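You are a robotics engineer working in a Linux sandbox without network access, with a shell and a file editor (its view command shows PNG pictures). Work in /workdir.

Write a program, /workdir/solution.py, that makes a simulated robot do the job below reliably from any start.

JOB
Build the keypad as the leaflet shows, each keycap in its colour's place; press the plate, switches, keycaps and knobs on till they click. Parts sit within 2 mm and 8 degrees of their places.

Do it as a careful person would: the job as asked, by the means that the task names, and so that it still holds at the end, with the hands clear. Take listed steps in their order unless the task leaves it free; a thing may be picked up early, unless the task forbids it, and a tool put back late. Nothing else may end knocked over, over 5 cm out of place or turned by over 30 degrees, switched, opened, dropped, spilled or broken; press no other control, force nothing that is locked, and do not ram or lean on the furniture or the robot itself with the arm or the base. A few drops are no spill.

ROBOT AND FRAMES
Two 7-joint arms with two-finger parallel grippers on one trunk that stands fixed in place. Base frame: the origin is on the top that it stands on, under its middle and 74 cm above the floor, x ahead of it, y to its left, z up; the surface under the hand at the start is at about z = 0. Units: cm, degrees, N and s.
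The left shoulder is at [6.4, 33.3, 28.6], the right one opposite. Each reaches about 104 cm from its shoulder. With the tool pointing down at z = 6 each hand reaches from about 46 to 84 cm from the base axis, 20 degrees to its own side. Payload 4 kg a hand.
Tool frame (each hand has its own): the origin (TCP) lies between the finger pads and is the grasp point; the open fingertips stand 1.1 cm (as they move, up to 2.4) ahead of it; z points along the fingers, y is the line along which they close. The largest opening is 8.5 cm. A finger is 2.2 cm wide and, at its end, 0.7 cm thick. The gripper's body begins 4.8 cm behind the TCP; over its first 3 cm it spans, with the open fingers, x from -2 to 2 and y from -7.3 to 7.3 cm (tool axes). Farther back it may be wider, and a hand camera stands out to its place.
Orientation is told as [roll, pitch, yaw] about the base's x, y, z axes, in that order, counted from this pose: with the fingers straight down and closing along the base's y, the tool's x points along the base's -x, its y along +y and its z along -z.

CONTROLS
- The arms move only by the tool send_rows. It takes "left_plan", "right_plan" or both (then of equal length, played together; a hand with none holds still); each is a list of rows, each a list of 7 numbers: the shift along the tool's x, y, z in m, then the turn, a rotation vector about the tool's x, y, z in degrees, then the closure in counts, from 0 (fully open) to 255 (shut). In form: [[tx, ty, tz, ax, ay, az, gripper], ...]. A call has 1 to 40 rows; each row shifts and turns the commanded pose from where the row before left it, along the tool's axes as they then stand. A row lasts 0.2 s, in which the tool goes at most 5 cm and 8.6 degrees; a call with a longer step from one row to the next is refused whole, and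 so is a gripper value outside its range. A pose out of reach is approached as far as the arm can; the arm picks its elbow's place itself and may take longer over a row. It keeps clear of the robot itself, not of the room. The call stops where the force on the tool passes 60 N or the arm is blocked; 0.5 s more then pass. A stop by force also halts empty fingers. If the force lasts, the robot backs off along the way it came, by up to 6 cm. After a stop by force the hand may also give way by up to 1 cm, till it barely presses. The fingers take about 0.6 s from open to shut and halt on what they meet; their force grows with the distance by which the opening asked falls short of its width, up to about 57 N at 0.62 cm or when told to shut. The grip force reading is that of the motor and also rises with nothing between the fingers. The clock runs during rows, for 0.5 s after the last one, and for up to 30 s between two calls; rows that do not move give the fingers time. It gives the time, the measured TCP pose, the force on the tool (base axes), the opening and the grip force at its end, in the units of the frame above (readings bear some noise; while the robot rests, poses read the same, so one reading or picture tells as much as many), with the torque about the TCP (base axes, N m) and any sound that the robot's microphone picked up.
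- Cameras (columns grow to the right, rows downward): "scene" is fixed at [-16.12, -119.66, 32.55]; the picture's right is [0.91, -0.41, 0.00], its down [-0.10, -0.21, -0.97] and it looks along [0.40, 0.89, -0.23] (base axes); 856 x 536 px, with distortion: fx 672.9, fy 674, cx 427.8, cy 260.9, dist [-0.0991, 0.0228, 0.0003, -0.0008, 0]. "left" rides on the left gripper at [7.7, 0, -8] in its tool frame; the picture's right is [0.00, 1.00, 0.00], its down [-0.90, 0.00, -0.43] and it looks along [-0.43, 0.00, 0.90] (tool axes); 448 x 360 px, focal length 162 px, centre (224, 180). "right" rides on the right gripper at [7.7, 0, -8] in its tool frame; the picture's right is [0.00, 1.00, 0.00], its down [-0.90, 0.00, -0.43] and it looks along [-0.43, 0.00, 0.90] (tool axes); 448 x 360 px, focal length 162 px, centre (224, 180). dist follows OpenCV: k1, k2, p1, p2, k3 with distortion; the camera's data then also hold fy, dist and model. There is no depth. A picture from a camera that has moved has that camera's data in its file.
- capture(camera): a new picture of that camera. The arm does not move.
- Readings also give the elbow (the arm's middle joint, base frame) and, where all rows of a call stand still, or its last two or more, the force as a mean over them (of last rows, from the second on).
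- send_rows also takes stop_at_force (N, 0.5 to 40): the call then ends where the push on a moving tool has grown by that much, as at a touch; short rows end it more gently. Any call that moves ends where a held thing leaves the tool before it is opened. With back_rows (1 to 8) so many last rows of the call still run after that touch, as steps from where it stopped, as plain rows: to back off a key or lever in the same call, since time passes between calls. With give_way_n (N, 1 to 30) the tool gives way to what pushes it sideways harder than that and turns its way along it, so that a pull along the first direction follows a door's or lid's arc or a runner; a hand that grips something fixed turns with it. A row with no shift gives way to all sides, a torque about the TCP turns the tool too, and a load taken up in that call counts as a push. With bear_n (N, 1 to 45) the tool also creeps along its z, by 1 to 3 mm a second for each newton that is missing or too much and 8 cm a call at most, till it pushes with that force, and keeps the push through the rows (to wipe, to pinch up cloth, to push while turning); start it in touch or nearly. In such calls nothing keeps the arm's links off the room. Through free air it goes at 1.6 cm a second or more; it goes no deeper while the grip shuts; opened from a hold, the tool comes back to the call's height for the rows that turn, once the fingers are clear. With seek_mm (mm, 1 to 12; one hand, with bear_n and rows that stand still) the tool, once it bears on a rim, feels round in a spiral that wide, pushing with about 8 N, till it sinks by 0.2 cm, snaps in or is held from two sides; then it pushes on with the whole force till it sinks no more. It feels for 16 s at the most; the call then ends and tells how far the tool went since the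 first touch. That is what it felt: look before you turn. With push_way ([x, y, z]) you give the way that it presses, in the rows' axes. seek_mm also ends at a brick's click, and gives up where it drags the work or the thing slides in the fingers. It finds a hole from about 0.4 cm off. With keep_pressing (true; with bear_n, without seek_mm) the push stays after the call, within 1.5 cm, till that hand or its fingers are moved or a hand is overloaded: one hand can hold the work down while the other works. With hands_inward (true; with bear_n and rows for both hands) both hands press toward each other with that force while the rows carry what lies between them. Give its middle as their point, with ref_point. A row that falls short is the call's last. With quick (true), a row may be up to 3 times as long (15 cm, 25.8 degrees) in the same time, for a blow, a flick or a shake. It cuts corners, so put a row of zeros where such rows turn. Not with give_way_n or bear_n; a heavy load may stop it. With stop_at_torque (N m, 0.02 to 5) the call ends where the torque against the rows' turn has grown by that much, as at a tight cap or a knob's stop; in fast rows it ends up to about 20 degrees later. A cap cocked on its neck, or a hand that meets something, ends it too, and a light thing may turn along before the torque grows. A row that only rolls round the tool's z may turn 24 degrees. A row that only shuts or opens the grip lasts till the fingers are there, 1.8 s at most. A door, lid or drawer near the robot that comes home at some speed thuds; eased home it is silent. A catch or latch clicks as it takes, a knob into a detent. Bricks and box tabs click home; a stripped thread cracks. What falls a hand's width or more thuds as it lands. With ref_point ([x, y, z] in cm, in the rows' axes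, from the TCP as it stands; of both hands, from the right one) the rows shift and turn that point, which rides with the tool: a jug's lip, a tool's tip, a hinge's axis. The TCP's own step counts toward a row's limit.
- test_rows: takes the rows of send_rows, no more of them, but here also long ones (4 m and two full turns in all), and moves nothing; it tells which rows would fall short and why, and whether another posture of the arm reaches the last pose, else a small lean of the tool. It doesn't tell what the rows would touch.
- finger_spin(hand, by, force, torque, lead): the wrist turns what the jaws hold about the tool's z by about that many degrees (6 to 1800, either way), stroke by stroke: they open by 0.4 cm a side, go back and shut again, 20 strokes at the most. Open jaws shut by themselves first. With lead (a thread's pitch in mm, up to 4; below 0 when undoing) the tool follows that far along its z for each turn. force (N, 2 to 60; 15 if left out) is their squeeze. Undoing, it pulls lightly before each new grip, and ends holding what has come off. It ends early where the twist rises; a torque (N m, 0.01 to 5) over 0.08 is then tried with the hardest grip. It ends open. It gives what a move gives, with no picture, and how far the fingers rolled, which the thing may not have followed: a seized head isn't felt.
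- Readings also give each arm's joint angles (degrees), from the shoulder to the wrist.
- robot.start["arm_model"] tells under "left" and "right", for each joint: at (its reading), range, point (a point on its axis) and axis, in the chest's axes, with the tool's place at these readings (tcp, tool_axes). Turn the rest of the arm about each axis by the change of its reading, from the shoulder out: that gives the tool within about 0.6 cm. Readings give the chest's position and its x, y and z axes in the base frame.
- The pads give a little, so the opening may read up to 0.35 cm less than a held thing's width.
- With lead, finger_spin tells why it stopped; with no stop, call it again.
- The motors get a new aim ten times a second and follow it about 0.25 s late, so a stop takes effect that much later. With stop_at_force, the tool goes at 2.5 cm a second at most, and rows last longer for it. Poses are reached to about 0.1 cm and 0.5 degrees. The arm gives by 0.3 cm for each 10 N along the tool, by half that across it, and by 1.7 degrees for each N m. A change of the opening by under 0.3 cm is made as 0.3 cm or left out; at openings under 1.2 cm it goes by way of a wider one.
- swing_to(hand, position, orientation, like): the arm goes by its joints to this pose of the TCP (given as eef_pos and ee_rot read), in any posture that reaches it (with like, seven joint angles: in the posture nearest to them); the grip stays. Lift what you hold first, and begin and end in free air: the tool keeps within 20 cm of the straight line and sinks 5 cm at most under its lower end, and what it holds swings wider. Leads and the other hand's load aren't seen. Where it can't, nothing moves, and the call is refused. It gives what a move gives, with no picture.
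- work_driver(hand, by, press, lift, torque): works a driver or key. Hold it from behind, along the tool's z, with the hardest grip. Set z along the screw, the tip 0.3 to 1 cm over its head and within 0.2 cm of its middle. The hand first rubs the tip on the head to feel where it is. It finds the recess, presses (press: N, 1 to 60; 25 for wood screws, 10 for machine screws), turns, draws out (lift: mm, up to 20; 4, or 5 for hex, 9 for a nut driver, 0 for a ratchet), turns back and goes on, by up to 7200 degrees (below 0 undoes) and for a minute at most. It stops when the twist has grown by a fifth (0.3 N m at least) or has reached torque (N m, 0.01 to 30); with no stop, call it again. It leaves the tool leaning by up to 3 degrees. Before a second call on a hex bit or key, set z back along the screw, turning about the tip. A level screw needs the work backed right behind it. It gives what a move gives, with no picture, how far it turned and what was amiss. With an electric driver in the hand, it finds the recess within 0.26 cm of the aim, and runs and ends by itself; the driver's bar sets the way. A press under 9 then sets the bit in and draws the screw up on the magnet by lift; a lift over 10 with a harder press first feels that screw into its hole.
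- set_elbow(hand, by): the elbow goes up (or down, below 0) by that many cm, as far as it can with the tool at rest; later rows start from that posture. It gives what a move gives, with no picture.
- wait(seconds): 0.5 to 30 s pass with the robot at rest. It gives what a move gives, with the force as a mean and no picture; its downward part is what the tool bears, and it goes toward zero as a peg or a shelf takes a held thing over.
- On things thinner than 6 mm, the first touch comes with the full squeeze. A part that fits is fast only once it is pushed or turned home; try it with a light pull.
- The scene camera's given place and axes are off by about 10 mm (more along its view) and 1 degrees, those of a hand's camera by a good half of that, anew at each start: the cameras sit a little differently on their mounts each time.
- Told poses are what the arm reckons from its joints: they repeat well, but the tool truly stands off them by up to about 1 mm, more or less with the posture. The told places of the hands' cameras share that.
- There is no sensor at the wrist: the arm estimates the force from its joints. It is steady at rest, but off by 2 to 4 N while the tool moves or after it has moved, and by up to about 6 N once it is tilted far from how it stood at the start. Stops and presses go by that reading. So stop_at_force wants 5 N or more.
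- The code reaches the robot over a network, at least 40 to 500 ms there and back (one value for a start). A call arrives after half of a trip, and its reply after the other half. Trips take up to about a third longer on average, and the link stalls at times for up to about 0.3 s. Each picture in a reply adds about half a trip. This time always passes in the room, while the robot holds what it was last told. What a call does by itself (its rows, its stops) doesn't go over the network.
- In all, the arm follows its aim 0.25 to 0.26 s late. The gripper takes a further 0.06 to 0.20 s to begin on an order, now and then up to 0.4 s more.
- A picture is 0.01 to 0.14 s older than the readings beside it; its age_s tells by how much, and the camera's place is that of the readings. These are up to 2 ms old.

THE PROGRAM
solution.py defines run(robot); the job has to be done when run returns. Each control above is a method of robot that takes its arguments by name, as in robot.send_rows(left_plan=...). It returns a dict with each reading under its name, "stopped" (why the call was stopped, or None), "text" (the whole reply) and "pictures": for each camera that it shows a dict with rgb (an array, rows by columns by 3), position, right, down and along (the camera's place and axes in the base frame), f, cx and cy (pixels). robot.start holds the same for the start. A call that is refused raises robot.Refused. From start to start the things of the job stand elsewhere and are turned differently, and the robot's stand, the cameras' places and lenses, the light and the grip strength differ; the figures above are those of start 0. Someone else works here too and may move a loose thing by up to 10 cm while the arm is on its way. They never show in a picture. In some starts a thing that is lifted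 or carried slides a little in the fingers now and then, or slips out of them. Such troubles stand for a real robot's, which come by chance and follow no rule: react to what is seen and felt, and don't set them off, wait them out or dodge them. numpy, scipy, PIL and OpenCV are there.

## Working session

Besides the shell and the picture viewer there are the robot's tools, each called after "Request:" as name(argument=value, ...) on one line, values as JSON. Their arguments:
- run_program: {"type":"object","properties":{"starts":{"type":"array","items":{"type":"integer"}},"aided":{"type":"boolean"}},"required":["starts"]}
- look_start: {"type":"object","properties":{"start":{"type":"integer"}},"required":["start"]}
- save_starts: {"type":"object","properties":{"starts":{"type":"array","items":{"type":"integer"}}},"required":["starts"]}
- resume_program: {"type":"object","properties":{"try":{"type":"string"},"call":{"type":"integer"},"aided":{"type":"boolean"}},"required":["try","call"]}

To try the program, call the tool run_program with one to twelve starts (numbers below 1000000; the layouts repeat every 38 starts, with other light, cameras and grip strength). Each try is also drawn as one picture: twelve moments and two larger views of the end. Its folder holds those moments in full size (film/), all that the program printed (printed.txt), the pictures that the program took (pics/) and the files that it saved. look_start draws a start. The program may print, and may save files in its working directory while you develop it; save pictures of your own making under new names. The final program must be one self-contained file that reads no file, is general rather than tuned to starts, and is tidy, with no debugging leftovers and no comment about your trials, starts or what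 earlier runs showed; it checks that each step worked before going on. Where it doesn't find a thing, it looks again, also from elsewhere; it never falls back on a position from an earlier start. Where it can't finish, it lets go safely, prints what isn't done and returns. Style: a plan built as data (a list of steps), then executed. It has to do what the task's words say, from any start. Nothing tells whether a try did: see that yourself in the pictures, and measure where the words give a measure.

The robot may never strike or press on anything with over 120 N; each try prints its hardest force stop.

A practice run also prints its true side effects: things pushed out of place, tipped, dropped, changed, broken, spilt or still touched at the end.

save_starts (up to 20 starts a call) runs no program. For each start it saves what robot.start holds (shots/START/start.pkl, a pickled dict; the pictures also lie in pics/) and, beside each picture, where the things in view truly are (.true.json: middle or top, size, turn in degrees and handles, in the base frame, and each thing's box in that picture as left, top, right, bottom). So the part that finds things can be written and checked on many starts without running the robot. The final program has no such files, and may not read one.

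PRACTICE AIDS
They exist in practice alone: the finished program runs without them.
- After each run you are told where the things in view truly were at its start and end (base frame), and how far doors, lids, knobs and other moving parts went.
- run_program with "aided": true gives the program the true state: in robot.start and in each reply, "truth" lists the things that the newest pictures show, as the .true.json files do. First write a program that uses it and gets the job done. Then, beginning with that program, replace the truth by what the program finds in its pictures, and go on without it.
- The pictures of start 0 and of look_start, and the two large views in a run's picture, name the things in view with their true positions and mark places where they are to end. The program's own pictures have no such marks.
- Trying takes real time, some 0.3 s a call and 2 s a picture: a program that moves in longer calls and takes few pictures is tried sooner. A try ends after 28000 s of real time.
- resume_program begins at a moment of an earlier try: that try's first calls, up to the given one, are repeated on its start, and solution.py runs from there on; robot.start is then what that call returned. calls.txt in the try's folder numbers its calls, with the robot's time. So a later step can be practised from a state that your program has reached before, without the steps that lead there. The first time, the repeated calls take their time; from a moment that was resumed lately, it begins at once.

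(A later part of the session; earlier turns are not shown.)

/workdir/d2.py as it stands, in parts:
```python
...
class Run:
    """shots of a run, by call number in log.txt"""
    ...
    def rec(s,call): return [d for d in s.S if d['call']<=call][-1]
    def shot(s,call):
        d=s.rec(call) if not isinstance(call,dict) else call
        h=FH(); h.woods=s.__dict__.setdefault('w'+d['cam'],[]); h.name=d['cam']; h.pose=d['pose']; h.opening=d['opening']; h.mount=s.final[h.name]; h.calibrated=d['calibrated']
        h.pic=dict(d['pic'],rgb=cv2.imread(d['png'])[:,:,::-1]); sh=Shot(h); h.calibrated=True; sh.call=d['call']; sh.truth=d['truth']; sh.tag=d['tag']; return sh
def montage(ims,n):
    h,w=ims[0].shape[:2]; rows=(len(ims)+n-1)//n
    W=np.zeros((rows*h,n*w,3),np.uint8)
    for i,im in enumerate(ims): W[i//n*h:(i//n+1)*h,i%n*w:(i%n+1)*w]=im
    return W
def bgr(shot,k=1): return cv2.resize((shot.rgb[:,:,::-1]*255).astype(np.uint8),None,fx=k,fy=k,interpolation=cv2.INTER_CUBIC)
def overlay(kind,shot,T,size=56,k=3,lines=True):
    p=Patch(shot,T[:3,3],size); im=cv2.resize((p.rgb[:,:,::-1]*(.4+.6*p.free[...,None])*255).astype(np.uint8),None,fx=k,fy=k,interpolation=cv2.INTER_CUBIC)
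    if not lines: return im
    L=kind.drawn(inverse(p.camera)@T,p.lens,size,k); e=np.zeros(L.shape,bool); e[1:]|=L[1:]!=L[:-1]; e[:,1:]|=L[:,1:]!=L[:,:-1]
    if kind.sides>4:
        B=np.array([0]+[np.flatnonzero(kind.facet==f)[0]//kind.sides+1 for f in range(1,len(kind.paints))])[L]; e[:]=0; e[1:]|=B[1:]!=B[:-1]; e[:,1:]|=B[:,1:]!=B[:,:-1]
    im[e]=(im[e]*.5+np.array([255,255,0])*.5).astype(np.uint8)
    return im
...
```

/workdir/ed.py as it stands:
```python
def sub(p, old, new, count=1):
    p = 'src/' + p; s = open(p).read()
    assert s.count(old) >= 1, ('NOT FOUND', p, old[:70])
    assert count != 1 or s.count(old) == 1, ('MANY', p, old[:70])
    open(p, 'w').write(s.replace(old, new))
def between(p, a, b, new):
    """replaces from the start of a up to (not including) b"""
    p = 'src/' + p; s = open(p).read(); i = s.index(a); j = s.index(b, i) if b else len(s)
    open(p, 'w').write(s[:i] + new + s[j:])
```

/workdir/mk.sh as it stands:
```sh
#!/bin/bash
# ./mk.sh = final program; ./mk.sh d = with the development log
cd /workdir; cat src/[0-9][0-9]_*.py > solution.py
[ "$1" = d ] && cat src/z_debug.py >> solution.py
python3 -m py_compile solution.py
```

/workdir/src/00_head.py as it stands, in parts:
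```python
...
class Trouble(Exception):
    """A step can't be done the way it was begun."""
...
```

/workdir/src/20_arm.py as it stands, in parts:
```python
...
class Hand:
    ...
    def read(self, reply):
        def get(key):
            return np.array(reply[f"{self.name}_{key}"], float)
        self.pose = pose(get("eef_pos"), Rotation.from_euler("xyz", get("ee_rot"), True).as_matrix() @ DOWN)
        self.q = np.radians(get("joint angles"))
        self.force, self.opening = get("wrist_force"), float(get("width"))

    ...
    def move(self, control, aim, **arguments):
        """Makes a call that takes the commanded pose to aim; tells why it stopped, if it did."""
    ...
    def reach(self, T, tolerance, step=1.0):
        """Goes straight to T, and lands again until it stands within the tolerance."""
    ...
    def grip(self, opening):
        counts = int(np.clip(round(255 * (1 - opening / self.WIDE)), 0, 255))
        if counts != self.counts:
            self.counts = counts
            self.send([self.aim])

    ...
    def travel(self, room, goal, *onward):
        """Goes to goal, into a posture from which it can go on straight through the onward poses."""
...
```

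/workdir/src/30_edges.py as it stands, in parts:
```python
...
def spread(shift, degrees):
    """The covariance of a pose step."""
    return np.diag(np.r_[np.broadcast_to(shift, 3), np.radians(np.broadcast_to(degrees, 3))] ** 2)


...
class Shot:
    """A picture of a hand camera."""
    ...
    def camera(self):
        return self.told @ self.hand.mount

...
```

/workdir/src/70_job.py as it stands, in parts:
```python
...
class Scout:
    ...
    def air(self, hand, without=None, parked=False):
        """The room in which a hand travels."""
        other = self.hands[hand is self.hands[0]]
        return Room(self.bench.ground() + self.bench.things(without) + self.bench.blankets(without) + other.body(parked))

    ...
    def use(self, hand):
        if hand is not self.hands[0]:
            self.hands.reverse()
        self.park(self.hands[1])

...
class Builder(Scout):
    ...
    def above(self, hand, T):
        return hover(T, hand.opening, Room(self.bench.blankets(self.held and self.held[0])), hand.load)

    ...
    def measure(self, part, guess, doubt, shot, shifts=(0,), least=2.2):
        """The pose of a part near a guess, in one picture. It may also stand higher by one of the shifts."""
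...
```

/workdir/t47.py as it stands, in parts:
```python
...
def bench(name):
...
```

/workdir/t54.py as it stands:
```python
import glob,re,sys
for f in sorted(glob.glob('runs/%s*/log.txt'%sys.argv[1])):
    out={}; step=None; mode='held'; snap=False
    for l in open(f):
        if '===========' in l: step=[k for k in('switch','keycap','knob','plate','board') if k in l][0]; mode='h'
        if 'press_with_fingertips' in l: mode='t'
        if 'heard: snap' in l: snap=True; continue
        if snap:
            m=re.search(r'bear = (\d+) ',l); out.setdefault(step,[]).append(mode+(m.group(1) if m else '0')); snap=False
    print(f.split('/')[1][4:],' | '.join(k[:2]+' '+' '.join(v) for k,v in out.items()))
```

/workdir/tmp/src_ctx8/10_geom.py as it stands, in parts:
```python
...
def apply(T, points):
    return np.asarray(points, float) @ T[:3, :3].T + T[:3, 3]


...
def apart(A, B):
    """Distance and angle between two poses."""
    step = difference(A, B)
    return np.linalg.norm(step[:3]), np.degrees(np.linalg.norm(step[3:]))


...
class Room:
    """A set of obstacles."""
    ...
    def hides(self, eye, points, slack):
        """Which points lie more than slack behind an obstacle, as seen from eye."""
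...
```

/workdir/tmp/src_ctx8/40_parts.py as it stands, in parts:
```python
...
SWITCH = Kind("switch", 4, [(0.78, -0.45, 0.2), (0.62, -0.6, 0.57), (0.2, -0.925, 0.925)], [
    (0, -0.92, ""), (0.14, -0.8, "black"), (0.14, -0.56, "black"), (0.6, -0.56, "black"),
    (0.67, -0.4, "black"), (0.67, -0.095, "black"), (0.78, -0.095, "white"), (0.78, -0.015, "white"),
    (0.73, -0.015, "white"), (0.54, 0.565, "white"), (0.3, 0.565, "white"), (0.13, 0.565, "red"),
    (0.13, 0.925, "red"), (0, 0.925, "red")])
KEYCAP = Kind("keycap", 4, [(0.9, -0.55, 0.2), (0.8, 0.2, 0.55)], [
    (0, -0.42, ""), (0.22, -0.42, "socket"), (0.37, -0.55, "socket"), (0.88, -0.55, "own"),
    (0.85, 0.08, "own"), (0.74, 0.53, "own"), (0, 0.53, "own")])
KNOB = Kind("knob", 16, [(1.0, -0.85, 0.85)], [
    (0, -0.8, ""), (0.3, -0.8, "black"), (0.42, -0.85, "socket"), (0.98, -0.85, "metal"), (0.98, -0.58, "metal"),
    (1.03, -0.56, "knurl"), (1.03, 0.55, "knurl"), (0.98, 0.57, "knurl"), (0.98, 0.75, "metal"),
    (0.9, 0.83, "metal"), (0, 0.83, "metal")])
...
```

```bash
cd /workdir && cat > t60.py <<'EOF'
from d2 import *
ims=[]
for name,call in (('031_start35',706),('031_start0',672),('031_start1',722)):
    r=Run(name); d=r.rec(call); sh=r.shot(d); m=d['measures'][0]; k=KINDS_[m['kind']] if 0 else {'knob':KNOB,'keycap':KEYCAP,'switch':SWITCH}[m['kind']]
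    im=bgr(sh); ims+= [np.hstack([im,np.vstack([overlay(k,sh,m['guess'],60,3,False),overlay(k,sh,m['guess'],60,3)])])]
    print([ (t['name'],t['centre']) for t in d['truth'] if t['centre'][1]<-74])
cv2.imwrite('tmp/a.png',montage(ims,2))
EOF
./py t60.py; cat src/40_parts.py
```

```text
[('encoder knob', [28.4, -76.2, 1.0]), ('label feeder', [24.6, -85.5, 3.8]), ('address label', [19.8, -85.5, 7.5])]
[('label feeder', [24.6, -85.5, 3.8]), ('address label', [19.8, -85.5, 7.5])]
[('square keycap', [29.7, -76.8, 0.6]), ('label feeder', [24.6, -85.5, 3.8])]
# ---------------------------------------------------------------- the small parts, and their poses in pictures

class Kind:
    """The shape of a small part: a stack of bands round its z axis, about the middle of its height.

    blocks lists (half width, bottom, top) of solids that enclose it. profile lists (half width, height, paint of
    the band that ends there) from the bottom up.
    """

    long = False

    def __init__(self, name, sides, blocks, profile):
        self.name, self.sides, self.blocks = name, sides, blocks
        halves, heights = np.array([ring[:2] for ring in profile]).T
        self.half, self.low, self.high = halves.max(), heights.min(), heights.max()
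        angles = 2 * np.pi * (np.arange(sides + 1) - 0.5) / sides
        ring = np.c_[np.cos(angles), np.sin(angles)] / np.cos(np.pi / sides) ** (1 if sides == 4 else 0.5)
        rings = np.array([np.c_[ring * half, np.full(sides + 1, z)] for half, z in zip(halves, heights)])
        self.quads = np.stack([rings[:-1, :-1], rings[:-1, 1:], rings[1:, 1:], rings[1:, :-1]], 2).reshape(-1, 4, 3)
        self.normals = unit(np.cross(self.quads[:, 2] - self.quads[:, 0], self.quads[:, 3] - self.quads[:, 1]))
        self.points = rings.reshape(-1, 3)
        band, side = np.divmod(np.arange(len(self.quads)), sides)
        flat = np.abs(self.normals[:, 2]) > 0.999
        _, first, facet = np.unique(band * sides + np.where(flat, 0, side), return_index=True, return_inverse=True)
        self.facet = facet + 1          # each flat piece has one colour; 0 is the background
        self.paints = np.array([""] + [profile[b + 1][2] for b in band[first]])
        self.palette = np.unique(self.paints[1:])
        self.facet_normals = np.vstack([np.zeros(3), self.normals[first]])

    def solids(self, T, slack=0.0):
        return [Box(T, (-half - slack, -half - slack, low - slack), (half + slack, half + slack, high + slack),
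                    slack if self.sides == 4 else half + slack) for half, low, high in self.blocks]

    def symmetric(self, T, like):
        """The pose nearest to like in which the part looks as it does in T."""
        R = T[:3, :3].T @ like[:3, :3]
        roll = np.degrees(np.arctan2(R[1, 0] - R[0, 1], R[0, 0] + R[1, 1]))
        return T @ pose(R=turn(Z, 90 * round(roll / 90) if self.sides == 4 else roll))

    def drawn(self, T, lens, size, fine):
        """The facet at each point of a square picture, fine times finer than its pixels. T is in the camera."""
        eye = apply(inverse(T), np.zeros(3))
        shown = np.flatnonzero(np.einsum("ij,ij->i", eye - self.quads[:, 0], self.normals) > 0)
        z = self.quads[shown][:, (0, 2), 2]
        shown = shown[np.argsort(-np.maximum(np.maximum(z.min(1) - eye[2], eye[2] - z.max(1)), 0), kind="stable")]
        local = apply(T, self.quads[shown])
        pixels = np.round(16 * (fine * (lens * local[..., :2] / local[..., 2:] + size / 2) - 0.5)).astype(np.int32)
        image = np.zeros((size * fine,) * 2, np.uint8)
        for quad, facet in zip(pixels, self.facet[shown].tolist()):
            cv2.fillConvexPoly(image, quad, facet, shift=4)
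        return image


SWITCH = Kind("switch", 4, [(0.78, -0.45, 0.2), (0.62, -0.6, 0.57), (0.2, -0.925, 0.925)], [
    (0, -0.92, ""), (0.14, -0.8, "black"), (0.14, -0.56, "black"), (0.6, -0.56, "black"),
    (0.67, -0.4, "black"), (0.67, -0.095, "black"), (0.78, -0.095, "white"), (0.78, -0.015, "white"),
    (0.73, -0.015, "white"), (0.54, 0.565, "white"), (0.3, 0.565, "white"), (0.13, 0.565, "red"),
    (0.13, 0.925, "red"), (0, 0.925, "red")])
KEYCAP = Kind("keycap", 4, [(0.9, -0.55, 0.2), (0.8, 0.2, 0.55)], [
    (0, -0.42, ""), (0.22, -0.42, "socket"), (0.37, -0.55, "socket"), (0.88, -0.55, "own"),
    (0.85, 0.08, "own"), (0.74, 0.53, "own"), (0, 0.53, "own")])
KNOB = Kind("knob", 16, [(1.0, -0.85, 0.85)], [
    (0, -0.8, ""), (0.3, -0.8, "black"), (0.42, -0.85, "socket"), (0.98, -0.85, "metal"), (0.98, -0.58, "metal"),
    (1.03, -0.56, "knurl"), (1.03, 0.55, "knurl"), (0.98, 0.57, "knurl"), (0.98, 0.75, "metal"),
    (0.9, 0.83, "metal"), (0, 0.83, "metal")])


SUITS = {
    "black": {"black": 1, "white": 0.3}, "white": {"white": 1, "black": 0.3, "red": 0.3},
    "red": {"red": 1, "white": 0.3, "black": 0.3}, "own": {"own": 1, "white": 0.45, "black": 0.45},
    "socket": {"own": 1, "white": 0.7, "black": 1, "wood": 0.3},
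    "metal": {"white": 1, "wood": 0.45, "black": 0.2}, "knurl": {"white": 0.85, "wood": 0.45, "black": 0.6}}


def slopes(image):
    """The gradient of a picture (rows x columns x channels x 2)."""
    return np.stack([cv2.Sobel(image, -1, *way, scale=0.125).reshape(image.shape) for way in ((1, 0), (0, 1))], -1)


def directions(slope, grain):
    """The direction of the edge at each pixel, as a vector of twice its angle; near 1 long at a clear edge."""
    x, y = slope[..., 0], slope[..., 1]
    return np.stack([(x * x - y * y).sum(-1), (2 * x * y).sum(-1)], -1) / ((x * x + y * y).sum(-1) + grain)[..., None]


class Patch:
    """The piece of a picture round a point, as a camera would see it that is aimed at that point."""

    SCALE = 14.0        # pixels a cm

    def __init__(self, shot, point, size):
        self.size = size
        eye = shot.camera[:3, 3]
        along = unit(point - eye)
        right = unit(np.cross(shot.camera[:3, 1], along))
        self.camera = pose(eye, np.c_[right, np.cross(along, right), along])
        self.depth = np.linalg.norm(point - eye)
        self.lens = self.SCALE * self.depth
        ticks = (np.arange(size) + 0.5 - size / 2) / self.SCALE
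        self.local = np.stack([*np.meshgrid(ticks, ticks), np.full((size, size), self.depth)], -1)
        pixels = shot.project(apply(self.camera, self.local))
        self.rgb, self.free = sample(shot.rgb, pixels), np.float32(sample(shot.free, pixels) > 0.99)
        self.tints, self.grain = sample(shot.tints, pixels), (0.012 + 0.02 * np.median(self.rgb)) ** 2

    def project(self, points):
        local = apply(inverse(self.camera), points)
        return self.lens * local[..., :2] / local[..., 2:] + (self.size - 1) / 2

    def evidence(self, kind, colour):
        """For each of the kind's paints, from -1 to 1: how well each pixel suits it."""
        suits = [[SUITS[paint].get("own" if tint == colour else tint, 0.0) for paint in kind.palette] for tint in TINTS]
        return (2 * self.tints @ np.float32(suits) - 1) * self.free[..., None]

    def matches(self, kind, colour, attitudes):
        """How well the part suits the patch in each attitude, at every second pixel (rows x columns x attitudes)."""
        size, centre = 36, self.camera[:3, :3].T
        labels = np.array([kind.drawn(pose(Z * self.depth, centre @ R), self.lens, size, 1) for R in attitudes])
        paints = np.float32(kind.paints[:, None] == kind.palette)
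        stripes = (kind.paints == "knurl") * (np.arange(len(paints)) % 2)
        looks = np.float32(np.c_[0.35 * kind.facet_normals, 0.5 * stripes, paints])[labels]
        outlines = directions(slopes(looks.reshape(-1, size, looks.shape[-1])), 0.03).reshape(*labels.shape, 2)
        stamps = np.concatenate([0.5 * paints[labels], outlines], 3).transpose(0, 3, 1, 2)
        seen = directions(slopes(self.rgb), self.grain) * self.free[..., None]
        layers = np.dstack([self.evidence(kind, colour), blurred(seen.astype(np.float32), 1.0)])
        windows = np.lib.stride_tricks.sliding_window_view(layers, (size, size), (0, 1))[::2, ::2]
        return windows.reshape(*windows.shape[:2], -1) @ stamps.reshape(len(stamps), -1).T / self.SCALE ** 2

    def explain(self, kind, colour, T, room):
        """Draws a part over the background round it, with the colours that suit the picture best.

        Gives that drawing's slopes, what it leaves unexplained, the weight of each pixel, the points that
        the pixels show, and the areas (cm2) in which it explains the picture's edges and its tints.
        """
        n, fine = self.size, 3
        local = inverse(self.camera) @ T
        labels = kind.drawn(local, self.lens, n, fine)
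        cells = labels.reshape(n, fine, n, fine).transpose(0, 2, 1, 3).reshape(n * n, -1)
        count = len(kind.paints)
        cover = np.bincount((np.arange(n * n)[:, None] * count + cells).ravel(), minlength=n * n * count)
        cover = cover.reshape(n, n, count)
        facets = 1 + np.flatnonzero(cover.sum((0, 1))[1:])
        cover = blurred(np.float32(cover[..., facets]) / fine ** 2, 0.85)
        inside = cover.sum(2, keepdims=True)
        middle = labels[1::fine, 1::fine]
        first = np.searchsorted(kind.facet, np.maximum(middle, 1))
        normals, anchors = kind.normals[first] @ local[:3, :3].T, apply(local, kind.quads[first, 0])
        far = np.clip((normals * anchors).sum(2) / np.minimum((normals * self.local).sum(2), -1e-3),
                      *(local[2, 3] + np.array([-1.2, 1.2])) / self.depth)
        far = (blurred(far * (middle > 0), 0.8) + 1e-3 * local[2, 3] / self.depth) / (
            blurred(1.0 * (middle > 0), 0.8) + 1e-3)
        points = apply(self.camera, self.local * far[..., None])
        weight = self.free * (inside[..., 0] > 0.02)
        weight[weight > 0] = ~room.hides(self.camera[:3, 3], points[weight > 0], 0.3)
        outside = (self.free[..., None] * np.exp(-inside / 0.03)).astype(np.float32)
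        ground = (blurred(self.rgb * outside, 1.6) + 1e-3 * blurred(self.rgb * outside, 5) + 1e-9) / (
            blurred(outside, 1.6) + 1e-3 * blurred(outside, 5) + 2e-9)
        A = cover[weight > 0]
        same = np.float32(kind.paints[facets][:, None] == kind.paints[facets])
        ridge = 0.3 * (np.eye(len(facets)) - same / same.sum(1)) + 1e-4 * np.eye(len(facets))
        colours = np.linalg.solve(A.T @ A + ridge, A.T @ (self.rgb - (1 - inside) * ground)[weight > 0])
        colours = np.clip(colours, 0, 1.05).astype(np.float32)
        misfit = self.rgb - (1 - inside) * ground - cover @ colours
        drawn = slopes(cover @ colours) - slopes(inside) * ground[..., None]
        seen = slopes(self.rgb)
        edges = np.log((self.grain + (seen ** 2).sum((2, 3))) / (self.grain + ((seen - drawn) ** 2).sum((2, 3))))
        paint = (cover @ np.float32(kind.paints[facets][:, None] == kind.palette) * self.evidence(kind, colour)).sum(2)
        return drawn, misfit, weight, points, np.tensordot([edges, paint], weight) / self.SCALE ** 2


@dataclass
class Fit:
    """The pose of a small part, and how well it explains the pictures."""
    pose: np.ndarray
    gains: np.ndarray           # for each picture: of edges, and of tints

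    @property
    def score(self):
        return self.gains.mean(0).sum()

    @property
    def convincing(self):
        """Whether it explains the pictures well, and two of them at least each by itself."""
        shown = (self.gains[:, 0] > 0.7) & (self.gains.sum(1) > 1.5)
        return self.score > 2.2 and self.gains[:, 0].mean() > 1.2 and shown.sum() >= min(2, len(shown))


def refine(kind, colour, shots, guess, doubt, room, start=None):
    """Fits a small part to several pictures, each of which may be off by the error of its told pose."""
    T = guess if start is None else start
    patches = [Patch(shot, T[:3, 3], 48) for shot in shots]
    offsets, gains = np.zeros((len(shots), 2)), np.zeros((len(shots), 2))
    prior = np.linalg.inv(doubt)
    for _ in range(12):
        H = np.diag(np.r_[np.zeros(6), np.full(offsets.size, 1 / 0.04 ** 2)])
        H[:6, :6] = prior
        pull = np.r_[prior @ difference(guess, T), -offsets.ravel() / 0.04 ** 2]
        for k, patch in enumerate(patches):
            across = patch.camera[:3, :2]
            drawn, misfit, weight, points, gains[k] = patch.explain(kind, colour, shifted(T, across @ offsets[k]), room)
            use = weight > 0
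            if use.sum() < 30:
                continue
            push = -patch.SCALE * drawn[use] @ across.T
            J = np.zeros((use.sum(), 3, len(H)))
            J[..., :3], J[..., 3:6] = push, np.cross((points[use] - T[:3, 3])[:, None], push)
            J[..., 6 + 2 * k:8 + 2 * k] = push @ across
            error = (misfit[use] ** 2).mean(1)
            noise = 2 * np.median(error) + 0.01 ** 2
            trust = np.repeat(1 / (noise + error / 3) / 12, 3)
            J = J.reshape(-1, len(H))
            H, pull = H + J.T @ (J * trust[:, None]), pull + J.T @ (trust * misfit[use].ravel())
        step = np.linalg.solve(H, pull)
        step *= min(1.4, 0.15 / (np.linalg.norm(step[:6]) + 1e-9))
        T, offsets = nudged(T, step[:6]), offsets + step[6:].reshape(-1, 2)
        if np.linalg.norm(step[:6]) < 0.006:
            break
    return Fit(T, gains)


def attitudes(kind):
    """The ways in which a part may lie, about 15 degrees apart."""
    def tipped(tilts, rolls, yaws):
        return [turn(Z, yaw) @ turn(X, tilt) @ turn(Z, roll) for tilt in tilts for roll in rolls for yaw in yaws]

    square = kind.sides == 4
    return np.array(tipped((0, 180), (0,), range(0, 90 if square else 1, 10))
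                    + tipped((15, 30, 45, 60, 75, 92, 110, 125, 140), (0,), range(0, 360, 12))
                    + tipped((25, 45) if square else (), (22, 45, 68), range(0, 360, 24)))


def search(kind, colour, shots, near, room, tries=6):
    """The poses that suit the pictures best, for a part that lies within 1 cm of a point."""
    ways = attitudes(kind)
    places = near + np.stack(np.meshgrid(*[np.arange(-0.9, 0.95, 0.15)] * 3), -1).reshape(-1, 3)
    places = places[room.distance(places) > 0.3] if room.distance(places).max() > 0.3 else places
    total = 0
    for shot in shots:
        patch = Patch(shot, near, 72)
        matches = patch.matches(kind, colour, ways)
        column, row = np.clip(np.round((patch.project(places) - 17.5) / 2).astype(int), 0, len(matches) - 1).T
        total = total + matches[row, column]
    starts = []
    for k in np.argsort(-total.max(0)):
        T = pose(places[total[:, k].argmax()], ways[k])
        if all(apart(kind.symmetric(T, other), other)[1] > 22 for other in starts):
            starts.append(T)
        if len(starts) == tries:
            break
    fits = [refine(kind, colour, shots, T, spread(0.5, 20), room) for T in starts]
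    return sorted(fits, key=lambda fit: -fit.score)


def socket_end(T, shots):
    """1 where the pictures show a knob's socket in its underside as T has it, -1 where in its top, else 0."""
    ring = np.array([(np.cos(a), np.sin(a), 0) for a in np.radians(np.arange(0, 360, 20))])
    votes = 0.0
    for shot in shots:
        slant = unit(shot.camera[:3, 3] - T[:3, 3]) @ T[:3, 2]
        face = apply(T, np.array([0.1, 0.22, 0.34, 0.58, 0.68])[:, None, None] * ring + Z * np.sign(slant) * KNOB.high)
        if abs(slant) > 0.45 and shot.sees(face).all():
            light = np.log(sample(shot.rgb, shot.project(face)).mean(2) + 0.05)
            votes += slant * (1 if np.sqrt(np.mean((light[:3] - light[3:].mean(0)) ** 2)) < 0.17 else -1)
    return int(np.sign(votes))
```

View /workdir/tmp/a.png

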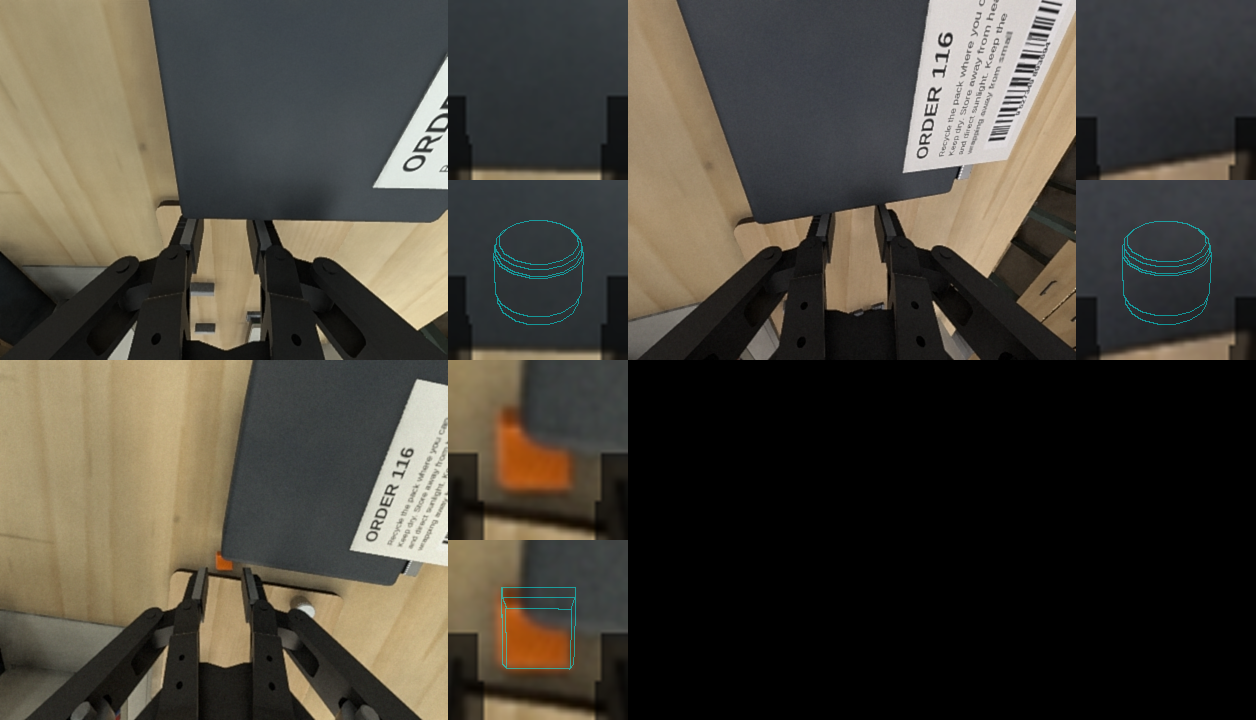

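```bash
cd /workdir && cat > tmp/e.py <<'EOF'
from ed import *
between('70_job.py', '    def take(self, part, move):', '        hand.reach(self.above(hand, T), 0.1)', '''    def confirm(self, part, shot):
        """Refines the pose of a part from right over it, unless what stands beside it hides it from there."""
        doubt = spread((0.12, 0.12, 0.03), (0.3, 0.3, 0.5) if part.long else (1, 1, 2.5))
        try:
            seen = self.measure(part, part.pose, doubt, shot)
        except Trouble:
            if Room(self.bench.clutter).hides(shot.camera[:3, 3], apply(part.pose, part.kind.points), 0).any():
                return
            raise
        if apart(seen, part.pose)[0] > 0.35:
            raise Trouble(f"the {part.kind.name} has moved")
        part.pose = seen

    def take(self, part, move):
        hand, name = move.hand, part.kind.name
        self.use(hand)
        part.pose, part.presses = move.start, 0
        T = part.pose @ move.grip
        part.failures.append(T)
        hand.grip(move.opening)
        hand.travel(self.air(hand), self.above(hand, T), T)
        self.confirm(part, Shot(hand))
        T = part.pose @ move.grip
''')
EOF
./py -c "exec(open('tmp/e.py').read())"; f(){ grep -B$3 -A$4 "$2" runs/031_start$1/log.txt | grep -v "route\|detour" | cut -c1-200 | sed "s/^/$1/; s/  */ /g"; echo; }; f 36 "fingers meet" 5 5; f 35 "doesn't click" 16 12; f 4 "falls short" 6 1
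```

```text
36 652 1580.0 inspect = True right [ 27.71 -60.08 1.55] t0 y57 TRUE err [ 0.01 -0.08 -0.06] t0 y-33.0 
36 652 1580.0 take right open 2.9 [ 27.53 -60.36 3.79] y57 l20 s0 -> [ 21.76 -46.62 6.32] y90 l20 s0 SEAT
36 655 1587.2 measure = [ 27.72 -60.11 1.55] t1 y57 TRUE err [ 0.02 -0.11 -0.06] t0 y-33.0 | moved [ 0.01 -0.03 0. -0.37 0.46 -0.14] | gains [3.9 2.8] 
36 657 1591.9 ! send_rows stopped in row 10 (right hand): the force on the tool changed by as much as was asked; the commanded pose now 
36 657 1591.9 feel = True off [ 0.04 -0.01 0.32] F [1.2 0. 0.4] w 2.88 
36 657 1591.9 TROUBLE in take the fingers meet something by the keycap 
36 657 1591.9 recover 
36 657 1591.9 let_go let go
36 659 1594.7 inspect inspect keycap [ 27.72 -60.11 1.55]
36 664 1601.0 inspect = True right [ 27.7 -60.09 1.55] t0 y58 TRUE err [-0. -0.09 -0.06] t0 y-33.0 
36 664 1601.0 take right open 2.9 [ 27.98 -60.27 3.79] y148 l20 s0 -> [ 21.76 -46.62 6.32] y90 l20 s0 SEAT

35 314 670.1 recover 
35 315 671.0 let_go let go
35 317 673.5 inspect inspect switch [ 21.51 -46.27 3.32]
35 326 697.6 inspect = True right [ 21.73 -46.14 3.3 ] t15 y5 TRUE err [ 0.03 0.06 -0. ] t20 y-175.0 
35 326 697.6 press_with_fingertips 
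35 332 724.9 ! send_rows stopped in row 8 (right hand): the force on the tool changed by as much as was asked; the commanded pose now l
35 332 724.9 feel = True off [ 0.03 -0.03 0.34] F [-0.3 0.8 1.9] w 0.00 
35 333 726.7 bear = 10 {} tip [ 21.7 -45.37 4.34] F [-0.4 1.6 9.6] w 0.00 
35 334 728.6 bear = 16 {} tip [ 21.69 -45.36 4.36] F [-0.7 1.9 16.1] w 0.00 
35 335 730.4 bear = 21 {} tip [ 21.7 -45.37 4.34] F [-0.8 2.3 22.3] w 0.00 
35 336 732.3 bear = 26 {} tip [ 21.7 -45.37 4.33] F [-0.9 2.4 25.5] w 0.00 
35 337 734.1 bear = 32 {} tip [ 21.7 -45.37 4.32] F [-1. 2.7 31.3] w 0.00 
35 338 736.0 bear = 38 {} tip [ 21.7 -45.38 4.3 ] F [-1.2 3.2 40.5] w 0.00 
35 339 737.9 bear = 45 {} tip [ 21.7 -45.38 4.26] F [-1.3 3.3 43.6] w 0.00 
35 340 739.7 bear = 14.533333333333333 {} tip [ 21.69 -45.4 4.31] F [-0.7 2. 16.1] w 0.00 
35 341 741.6 bear = 5.366666666666667 {} tip [ 21.69 -45.4 4.35] F [-0.3 1.3 4.4] w 0.00 
35 342 742.9 TROUBLE in advance the switch doesn't click 
35 342 742.9 recover 
35 342 742.9 inspect inspect switch [ 21.73 -46.14 3.3 ]
35 351 766.8 inspect = True right [ 21.72 -46.18 3.29] t16 y-177 TRUE err [ 0.02 0.02 -0.01] t20 y-176.0 (4s)
35 351 766.8 press_with_fingertips 
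35 357 795.0 feel = False off [-0.05 -0.04 0.15] F [0.3 0.9 4.9] w 0.00 
35 358 796.8 ! send_rows heard: snap
35 358 796.8 bear = 10 {} tip [ 21.6 -45.4 4.08] F [0.9 1.1 8.6] w 0.00 
35 359 798.7 bear = 2.8666666666666667 {} tip [ 21.59 -45.4 4.1 ] F [0.9 0.7 2.9] w 0.00 
35 360 800.0 fit =========== switch at -5.2
35 360 800.0 inspect inspect switch [ 21.73 -20.18 1.75]
35 371 825.1 search_round search [ 21.73 -20.18 1.75]
35 382 849.1 take_stock = green[ 27 -38 1] blue[ 26 -66 0] red[ 16 -45 0] purple[ 16 -41 0] yellow[ 22 -60 1] kn[ 28 -76 86] orange[ 22 -73 1] kn[ 35 -10 89] sw[ 22 -14 102] yellow?[

4 334 638.3 take right open 2.6 [ 14.87 -31.98 3.27] y-126 l52 s-1 -> [ 30.96 -29.55 4.39] y90 l19 s0 release 136 rest 136
4 336 650.4 ! REFUSED swing_to it found no way there; nothing moved
4 337 653.0 ! REFUSED swing_to it found no way there; nothing moved
4 339 655.4 measure = [ 14.33 -32.75 0.76] t104 y52 TRUE err [-0.07 0.05 0.06] t107 y144.0 | moved [-0.04 -0.01 0. 0.26 -0.08 -0.03] | gains [4.2 1. ] 
4 342 658.6 ! send_rows right hand out of reach, approached as far as the arm can: row 1 (row 1: the arm would meet the robot's body; short by 0.5 cm and 1.0 degrees)
4 342 658.6 TROUBLE in reach the right arm falls short 
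4 342 658.6 recover 
```

```bash
cd /workdir && ./py t54.py 031 | cut -c1-220
```

```text
start0 pl t38 | sw t10 t16 t10 t10 t10 t10 | ke h21 h10 h16 h21 h10 h16 | kn h16 t26
start1 pl t38 | sw t10 t10 t10 t10 t10 t0 | ke h16 h21 h16 h21 h16 h10 | kn h21 h26
start20 pl t21 | sw t10 t10 t10 t10 t10 t10 | ke h21 h16 h10 h21 h10 h26 | kn t26 h16
start31 pl t32 | sw t10 t10 t10 t10 t0 t10 | ke t26 h21 h21
start32 pl t21 | sw t10 t10 t10 t0 t10 t10 | ke t21 h21 h21 h26 h21 h26 | kn t26 h26
start34 pl t32 | sw t10 t10 t10 t10 t10 t0 | ke h16 h16 t26 h16 h26 h26 | kn t26 t21
start35 pl t26 | sw t10 t10 t16 t10 t10 t10 | ke h21 h10 t21 h21 h16 h21 | kn h26 h26
start36 pl t38 | sw t16 t16 t16 t10 t0 t16 | ke h21 h16 h10 h16 h16 h16 | kn t26 h21
start37 pl t21 | sw t16 t16 t10 t16 t16 t10 | ke h21 h16 h16 h16 h10 h16 | kn t32 h21
start4 pl t38 | sw t10 t10 t10 t10 t10 t10 | ke h21 h16 h16 h16 h21 h16 | kn h16 h16
```

```bash
cd /workdir && ./mk.sh d && cat src/30_edges.py && awk 'length>120{print FILENAME": "FNR": "length}' src/[0-9]*.py
```

```text
# ---------------------------------------------------------------- pictures, and the long flat parts in them

def spread(shift, degrees):
    """The covariance of a pose step."""
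    return np.diag(np.r_[np.broadcast_to(shift, 3), np.radians(np.broadcast_to(degrees, 3))] ** 2)


def lever(arm):
    """Maps a pose step about one point to the same step about the point at arm from it."""
    M = np.eye(6)
    M[:3, 3:] = np.cross(np.eye(3), arm).T
    return M


def sample(image, pixels):
    grid = np.asarray(pixels, np.float32)
    flat = grid.reshape(-1, 2)
    width = 512
    padded = np.zeros((-(-len(flat) // width) * width, 2), np.float32)
    padded[:len(flat)] = flat
    values = cv2.remap(image, padded.reshape(-1, width, 2), None, cv2.INTER_LINEAR)
    return values.reshape(len(padded), -1)[:len(flat)].reshape(grid.shape[:-1] + image.shape[2:])


def blurred(image, sigma):
    return cv2.GaussianBlur(image, (0, 0), sigma).reshape(image.shape)


def ramp(values, none, full):
    return np.clip((values - none) / (full - none), 0, 1)


# Hues as directions from grey, in the plane of log(red / green) and log(blue / green); wood lies a short way
# out between orange and yellow.
HUES = {"red": -3, "orange": -52, "yellow": -83, "green": -141, "blue": 131, "purple": 61}
WOOD = np.float32([0.13, -0.2])
TINTS = ["wood", "white", "black", *HUES]


def chroma(logs):
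    return logs[..., (0, 2)] - logs[..., 1:2]


def wood_tone(logs, free):
    """The chroma of the wood in a picture: the warmest of the pale tones that fill much of it."""
    tones = chroma(logs[(free > 0) & (logs.mean(2) > -1.7)][::7])
    tones = tones[(np.abs(tones - (0.15, -0.3)) < (0.2, 0.22)).all(1)]
    if len(tones) < 100:
        return WOOD
    warmth = tones @ (1, -1)
    usual = tones[np.argsort(warmth)[int(0.9 * len(tones))]]
    for _ in range(5):
        usual = np.median(tones[np.linalg.norm(tones - usual, axis=1) < 0.1], 0)
    return usual


def tints(logs, free, usual):
    """How much each pixel looks like each of TINTS, and how light it is, judged against the wood round it."""
    tone = chroma(logs)
    wood = np.float32((free > 0) & (np.linalg.norm(tone - usual, axis=2) < 0.11) & (logs.mean(2) > -1.9))
    sums = cv2.resize(np.dstack([logs * wood[..., None], wood]), None, fx=0.25, fy=0.25, interpolation=cv2.INTER_AREA)
    sums = cv2.resize(blurred(sums, 3) + 0.02 * blurred(sums, 12) + 1e-4 * sums.mean((0, 1)), wood.shape[::-1])
    logs = logs - sums[..., :3] / (sums[..., 3:] + 1e-12)
    tone, light = chroma(logs) + WOOD, logs.mean(2)
    strength, hue = np.linalg.norm(tone, axis=2), np.degrees(np.arctan2(tone[..., 1], tone[..., 0]))
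    foreign = np.linalg.norm(tone - WOOD, axis=2)
    colours = [ramp(np.abs((hue - middle + 180) % 360 - 180), wide + 4, wide - 4) * ramp(strength, 0.14, 0.3)
               * ramp(foreign, 0.16, 0.34) for middle, wide in zip(HUES.values(), (27, 17, 17, 38, 36, 32))]
    colourful = np.max(colours, 0)
    black = ramp(light, -0.45, -0.95) * (1 - colourful * ramp(strength, 0.4, 0.6))
    white = ramp(logs[..., 2] - logs[..., 0], 0.1, 0.22) * (1 - colourful) * (1 - black)
    return np.dstack([ramp(foreign, 0.22, 0.1) * (1 - black) * (1 - white), white, black,
                      *(colour * (1 - black) for colour in colours)]).astype(np.float32), light


class Shot:
    """A picture of a hand camera."""

    def __init__(self, hand):
        picture = hand.picture()
        self.hand, self.opening = hand, hand.opening
        self.rgb = np.asarray(picture["rgb"], np.float32) / 255
        self.f, self.centre = picture["f"], np.array([picture["cx"], picture["cy"]]) - 0.5
        axes = Rotation.from_matrix(np.c_[picture["right"], picture["down"], picture["along"]]).as_matrix()
        self.told = pose(picture["position"], axes)
        self.tool = hand.pose
        self.free = self.unhidden()
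        logs = np.log(blurred(self.rgb, 0.6) + 0.03)
        hand.woods.append(wood_tone(logs, self.free))
        shares, self.light = tints(logs, self.free, np.median(hand.woods, 0))
        self.packed = np.uint8(255 * shares + 0.5)

    @property
    def tints(self):
        return self.packed / np.float32(255)

    @property
    def camera(self):
        return self.told @ self.hand.mount

    def project(self, points):
        local = apply(inverse(self.camera), points)
        return self.f * local[..., :2] / np.maximum(local[..., 2:], 0.5) + self.centre

    def rays(self, pixels):
        local = (np.asarray(pixels, float) - self.centre) / self.f
        return unit(np.concatenate([local, np.ones_like(local[..., :1])], -1) @ self.camera[:3, :3].T)

    def flow(self, points, pivot):
        """How the pixels of points move with a pose step about pivot (n x 2 x 6)."""
        camera = self.camera
        local = apply(inverse(camera), points)
        slope = np.zeros((len(points), 2, 3))
        slope[:, 0, 0] = slope[:, 1, 1] = 1
        slope[:, :, 2] = -local[:, :2] / local[:, 2:]
        shift = (slope * (self.f / local[:, 2, None, None])) @ camera[:3, :3].T
        return np.concatenate([shift, np.cross((points - pivot)[:, None], shift)], 2)

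    def unhidden(self):
        """1 where the picture shows the room, 0 at its rim and where it may show the gripper."""
        free = np.zeros(self.rgb.shape[:2], np.uint8)
        free[2:-2, 2:-2] = 1
        tip, inner = tip_reach(self.opening), self.opening / 2
        pieces = [skin((-1.1, inner, tip - 4), (1.1, inner + 0.75, tip), 9),
                  skin((-1.4, inner, tip - 5), (1.4, inner + 1.9, tip - 3.4), 9),
                  skin((-2, inner, -5.5), (2, inner + 5, tip - 4.6), 9), skin((-2, 0, -6), (2, 7.3, -4.8), 9)]
        for piece in pieces:
            for side in (1, -1):
                pixels = self.project(apply(self.tool, piece * (1, side, 1)))
                cv2.fillConvexPoly(free, cv2.convexHull(np.round(pixels).astype(np.int32)), 0)
        slack = 2 if self.hand.calibrated else 9
        return cv2.erode(free, np.ones((2 * slack + 1,) * 2, np.uint8), borderValue=1).astype(np.float32)

    def sees(self, points):
        ahead = apply(inverse(self.camera), points)[..., 2] > 1
        return ahead & (sample(self.free, self.project(points)) > 0.99)

    def doubt(self, pivot):
        """The covariance, about pivot, that the error of the told pose adds to what this picture tells."""
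        arm = lever(pivot - self.camera[:3, 3])
        return arm @ (spread(0.03, 0.06) if self.hand.calibrated else spread(0.6, 0.7)) @ arm.T


@dataclass
class Rim:
    """Points on an outline of a flat part. Walls go down from top to foot; normals point out of the stuff."""
    points: np.ndarray
    normals: np.ndarray
    top: float
    foot: float
    contrast: tuple             # the mix of red, green and blue that grows along the normals
    wall: str                   # where the wall shows, the edge to use: "top", "foot" or "none"


def oblong(centre, half, corner, spacing, hole=False):
    """Points and normals on the straight sides of a rectangle."""
    points, normals = [], []
    for axis, sign in itertools.product((0, 1), (1, -1)):
        length = half[1 - axis] - corner
        normal, along = np.eye(2)[axis] * sign, np.eye(2)[1 - axis]
        gap = spacing if length > 3 else min(spacing, 0.2)
        for t in np.linspace(-length, length, int(2 * length / gap) + 2):
            points.append(centre + normal * half[axis] + along * t)
            normals.append(-normal if hole else normal)
    return np.array(points), np.array(normals)


def round_hole(centre, radius):
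    ring = np.array([(np.cos(a), np.sin(a)) for a in np.radians(np.arange(15, 360, 30))])
    return centre + radius * ring, -ring


def joined(outlines):
    return [np.vstack(part) for part in zip(*outlines)]


# The frame of each long part lies in the middle of its underside, with y along its length.
KEYS = np.arange(2.5, -3, -1) * 2.1         # along the row, from the leaflet's left to its right
SHAFTS = (8.2, -8.2)
PINS = (10.0, -10.0)
CASE_HEIGHT, BOARD_HEIGHT, PLATE_HEIGHT = 1.2, 0.16, 0.52
DARKER, BRIGHTER = (-0.33, -0.34, -0.33), (0.33, 0.34, 0.33)

RIMS = {
    "circuit board": [
        Rim(*oblong((0, 0), (2.2, 10.7), 0.45, 0.35), BOARD_HEIGHT, 0, (1, -0.7, 0), "foot"),
        Rim(*joined(round_hole((0, y), 0.245) for y in KEYS), BOARD_HEIGHT, 0, DARKER, "top")],
    "plate": [
        Rim(*oblong((0, 0), (2.3, 10.8), 0.55, 0.35), PLATE_HEIGHT, 0, (0.5, 0, -1), "none"),
        Rim(*joined(oblong((0, y), (0.71, 0.71), 0.2, 0.25, True) for y in KEYS), PLATE_HEIGHT, 0, DARKER, "none"),
        Rim(*joined(oblong((0, y), (0.68, 0.68), 0.2, 0.25, True) for y in SHAFTS), PLATE_HEIGHT, 0, DARKER, "none")],
    "case": [
        Rim(*oblong((0, 0), (2.3, 10.8), 0.55, 0.35), CASE_HEIGHT, 0.2, (1, 0, -0.3), "foot"),
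        Rim(*oblong((0, 0), (1.5, 8.5), 0.3, 0.35, True), CASE_HEIGHT, 0.3, DARKER, "top")],
}


def rim_edges(shot, T, rims, reach, blind):
    """Looks for the rims within reach (px) of where T puts them.

    Gives their points, their normals in the picture, how far off each edge lies, and how clear it is.
    """
    steps = np.arange(-reach - 1, reach + 1.01, 0.5)
    eye = apply(inverse(T), shot.camera[:3, 3])
    found = []
    for rim in rims:
        wall = np.einsum("ij,ij->i", eye[:2] - rim.points, rim.normals) / max(eye[2] - rim.top, 0.1)
        local = np.c_[rim.points, np.where((wall > 0) & (rim.wall == "foot"), rim.foot, rim.top)]
        points, out = apply(T, local), np.c_[rim.normals, np.zeros(len(local))] @ T[:3, :3].T
        pixels = shot.project(points)
        along = unit(shot.project(points + 0.01 * np.cross(T[:3, 2], out)) - pixels + 1e-9)
        normal = shot.project(points + 0.01 * out) - pixels + 1e-9
        normal = unit(normal - along * np.einsum("ij,ij->i", normal, along)[:, None])
        use = shot.sees(points) & ((wall < 0.03) | (rim.wall != "none")) & ~blind(points)
        lines = pixels[use, None] + steps[:, None] * normal[use, None]
        if not use.any():
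            continue
        channel = shot.rgb @ np.float32(rim.contrast)
        profile = sum(sample(channel, lines + k * along[use, None]) for k in (-0.6, 0, 0.6)) / 3
        slope = profile[:, 2:] - profile[:, :-2]
        best = 1 + np.argmax((slope * np.exp(-0.5 * (steps[1:-1] / reach) ** 2))[:, 1:-1], 1)
        left, peak, right = (slope[np.arange(len(best)), best + k] for k in (-1, 0, 1))
        offset = steps[1 + best] + 0.25 * np.clip((right - left) / np.maximum(2 * peak - left - right, 1e-6), -2, 2)
        found.append((points[use], normal[use], offset, np.clip((peak - 0.012) / 0.05, 0, 1)))
    return [np.concatenate(part) for part in zip(*found)]


@dataclass
class Sighting:
    """What one picture tells of a part: its pose, the information on it, and the share that matched."""
    shot: Shot
    pose: np.ndarray
    information: np.ndarray
    match: float

    def weight(self):
        """The information, less what the error of the told camera pose takes away."""
        H = self.information
        return H @ np.linalg.inv(np.eye(6) + self.shot.doubt(self.pose[:3, 3]) @ H)


def sight_rims(shot, name, guess, doubt, blind=lambda points: np.zeros(len(points), bool)):
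    """Fits a long part to one picture, from a guess with that covariance."""
    prior = np.linalg.inv(doubt + shot.doubt(guess[:3, 3]))
    depth = np.linalg.norm(guess[:3, 3] - shot.camera[:3, 3])
    reach = max(2.5, 2.0 * np.sqrt(np.linalg.inv(prior)[0, 0]) * shot.f / depth)
    T, H, pull, match = guess, np.zeros((6, 6)), np.zeros(6), 0.0
    for reach in np.maximum(2.0, reach * 0.65 ** np.arange(8)):
        edges = rim_edges(shot, T, RIMS[name], round(2 * reach) / 2, blind)
        if not edges or len(edges[0]) < 20:
            return Sighting(shot, guess, np.zeros((6, 6)), 0.0)
        points, normal, offset, clear = edges
        J = np.einsum("ni,nij->nj", normal, shot.flow(points, T[:3, 3]))
        step = np.zeros(6)
        for width in np.linspace(reach, reach / 3, 5):
            weight = clear / (1 + ((offset - J @ step) / width) ** 2) ** 2 / (0.2 * reach) ** 2
            H = J.T @ (J * weight[:, None])
            step = np.linalg.solve(H + prior, J.T @ (weight * offset) + prior @ difference(guess, T))
        pull = J.T @ (weight * (offset - J @ step))
        match = np.mean((np.abs(offset - J @ step) < 0.7) & (clear > 0.2))
        T = nudged(T, step)
    return Sighting(shot, nudged(T, np.linalg.solve(H + prior / 100, pull)), H, match)


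def find_rims(shot, name, guess, doubt):
    """As sight_rims; from a rough guess it tries several places along the part, since its holes repeat."""
    rough = (doubt + shot.doubt(guess[:3, 3]))[1, 1] > 0.3 ** 2
    return max((sight_rims(shot, name, guess @ pose(Y * along), doubt) for along in (
        (0, -0.6, 0.6, -1.2, 1.2) if rough else (0,))), key=lambda sighting: sighting.match)


def fuse(sightings, guess, doubt):
    """The pose that agrees best with sightings and with a guess of that covariance."""
    H, pull = np.linalg.inv(doubt), np.zeros(6)
    for s in sightings:
        H, pull = H + s.weight(), pull + s.weight() @ difference(s.pose, guess)
    return nudged(guess, np.linalg.solve(H, pull))


def calibrate(hand, shots, poses, doubts):
    """Finds how a camera sits on its hand, and with it the poses of the long parts, from several sides."""
    names = list(poses)
    guesses, poses = dict(poses), dict(poses)
    for _ in range(3):
        H = np.zeros((6 + 6 * len(names),) * 2)
        pull = np.zeros(len(H))
        H[:6, :6] = np.linalg.inv(spread((0.6, 0.6, 1.2), 0.8))
        pull[:6] = H[:6, :6] @ difference(np.eye(4), hand.mount)
        sightings = [(k, find_rims(shot, name, poses[name], spread(0.1, 0.3) if hand.calibrated else doubts[name]))
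                     for shot in shots for k, name in enumerate(names)]
        sightings = [(k, s) for k, s in sightings if s.match > 0.55]
        hand.calibrated = True
        for k, name in enumerate(names):
            own = slice(6 + 6 * k, 12 + 6 * k)
            H[own, own] = np.linalg.inv(doubts[name])
            pull[own] = H[own, own] @ difference(guesses[name], poses[name])
        rows = []
        for k, s in sightings:
            J = np.zeros((6, len(H)))
            J[:, 6 + 6 * k:12 + 6 * k] = np.eye(6)
            J[:, :6] = -lever(s.pose[:3, 3] - s.shot.camera[:3, 3]) @ np.kron(np.eye(2), s.shot.told[:3, :3])
            rows.append((J, s.weight(), difference(s.pose, poses[names[k]])))
        trust = np.ones(len(rows))
        for _ in range(6):
            step = np.linalg.solve(H + sum(t * J.T @ W @ J for t, (J, W, _) in zip(trust, rows)),
                                   pull + sum(t * J.T @ W @ r for t, (J, W, r) in zip(trust, rows)))
            misfit = np.array([(r - J @ step) @ W @ (r - J @ step) for J, W, r in rows])
            trust = 1 / (1 + misfit / 20)
        hand.mount = nudged(hand.mount, step[:6])
        for k, name in enumerate(names):
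            poses[name] = nudged(poses[name], step[6 + 6 * k:12 + 6 * k])
    return poses, [s for (_, s), t in zip(sightings, trust) if t > 0.3]


src/20_arm.py: 337: 121
src/60_grasps.py: 176: 124
src/60_grasps.py: 199: 125
src/70_job.py: 47: 121
src/70_job.py: 94: 126
src/70_job.py: 141: 125
src/70_job.py: 442: 123
```

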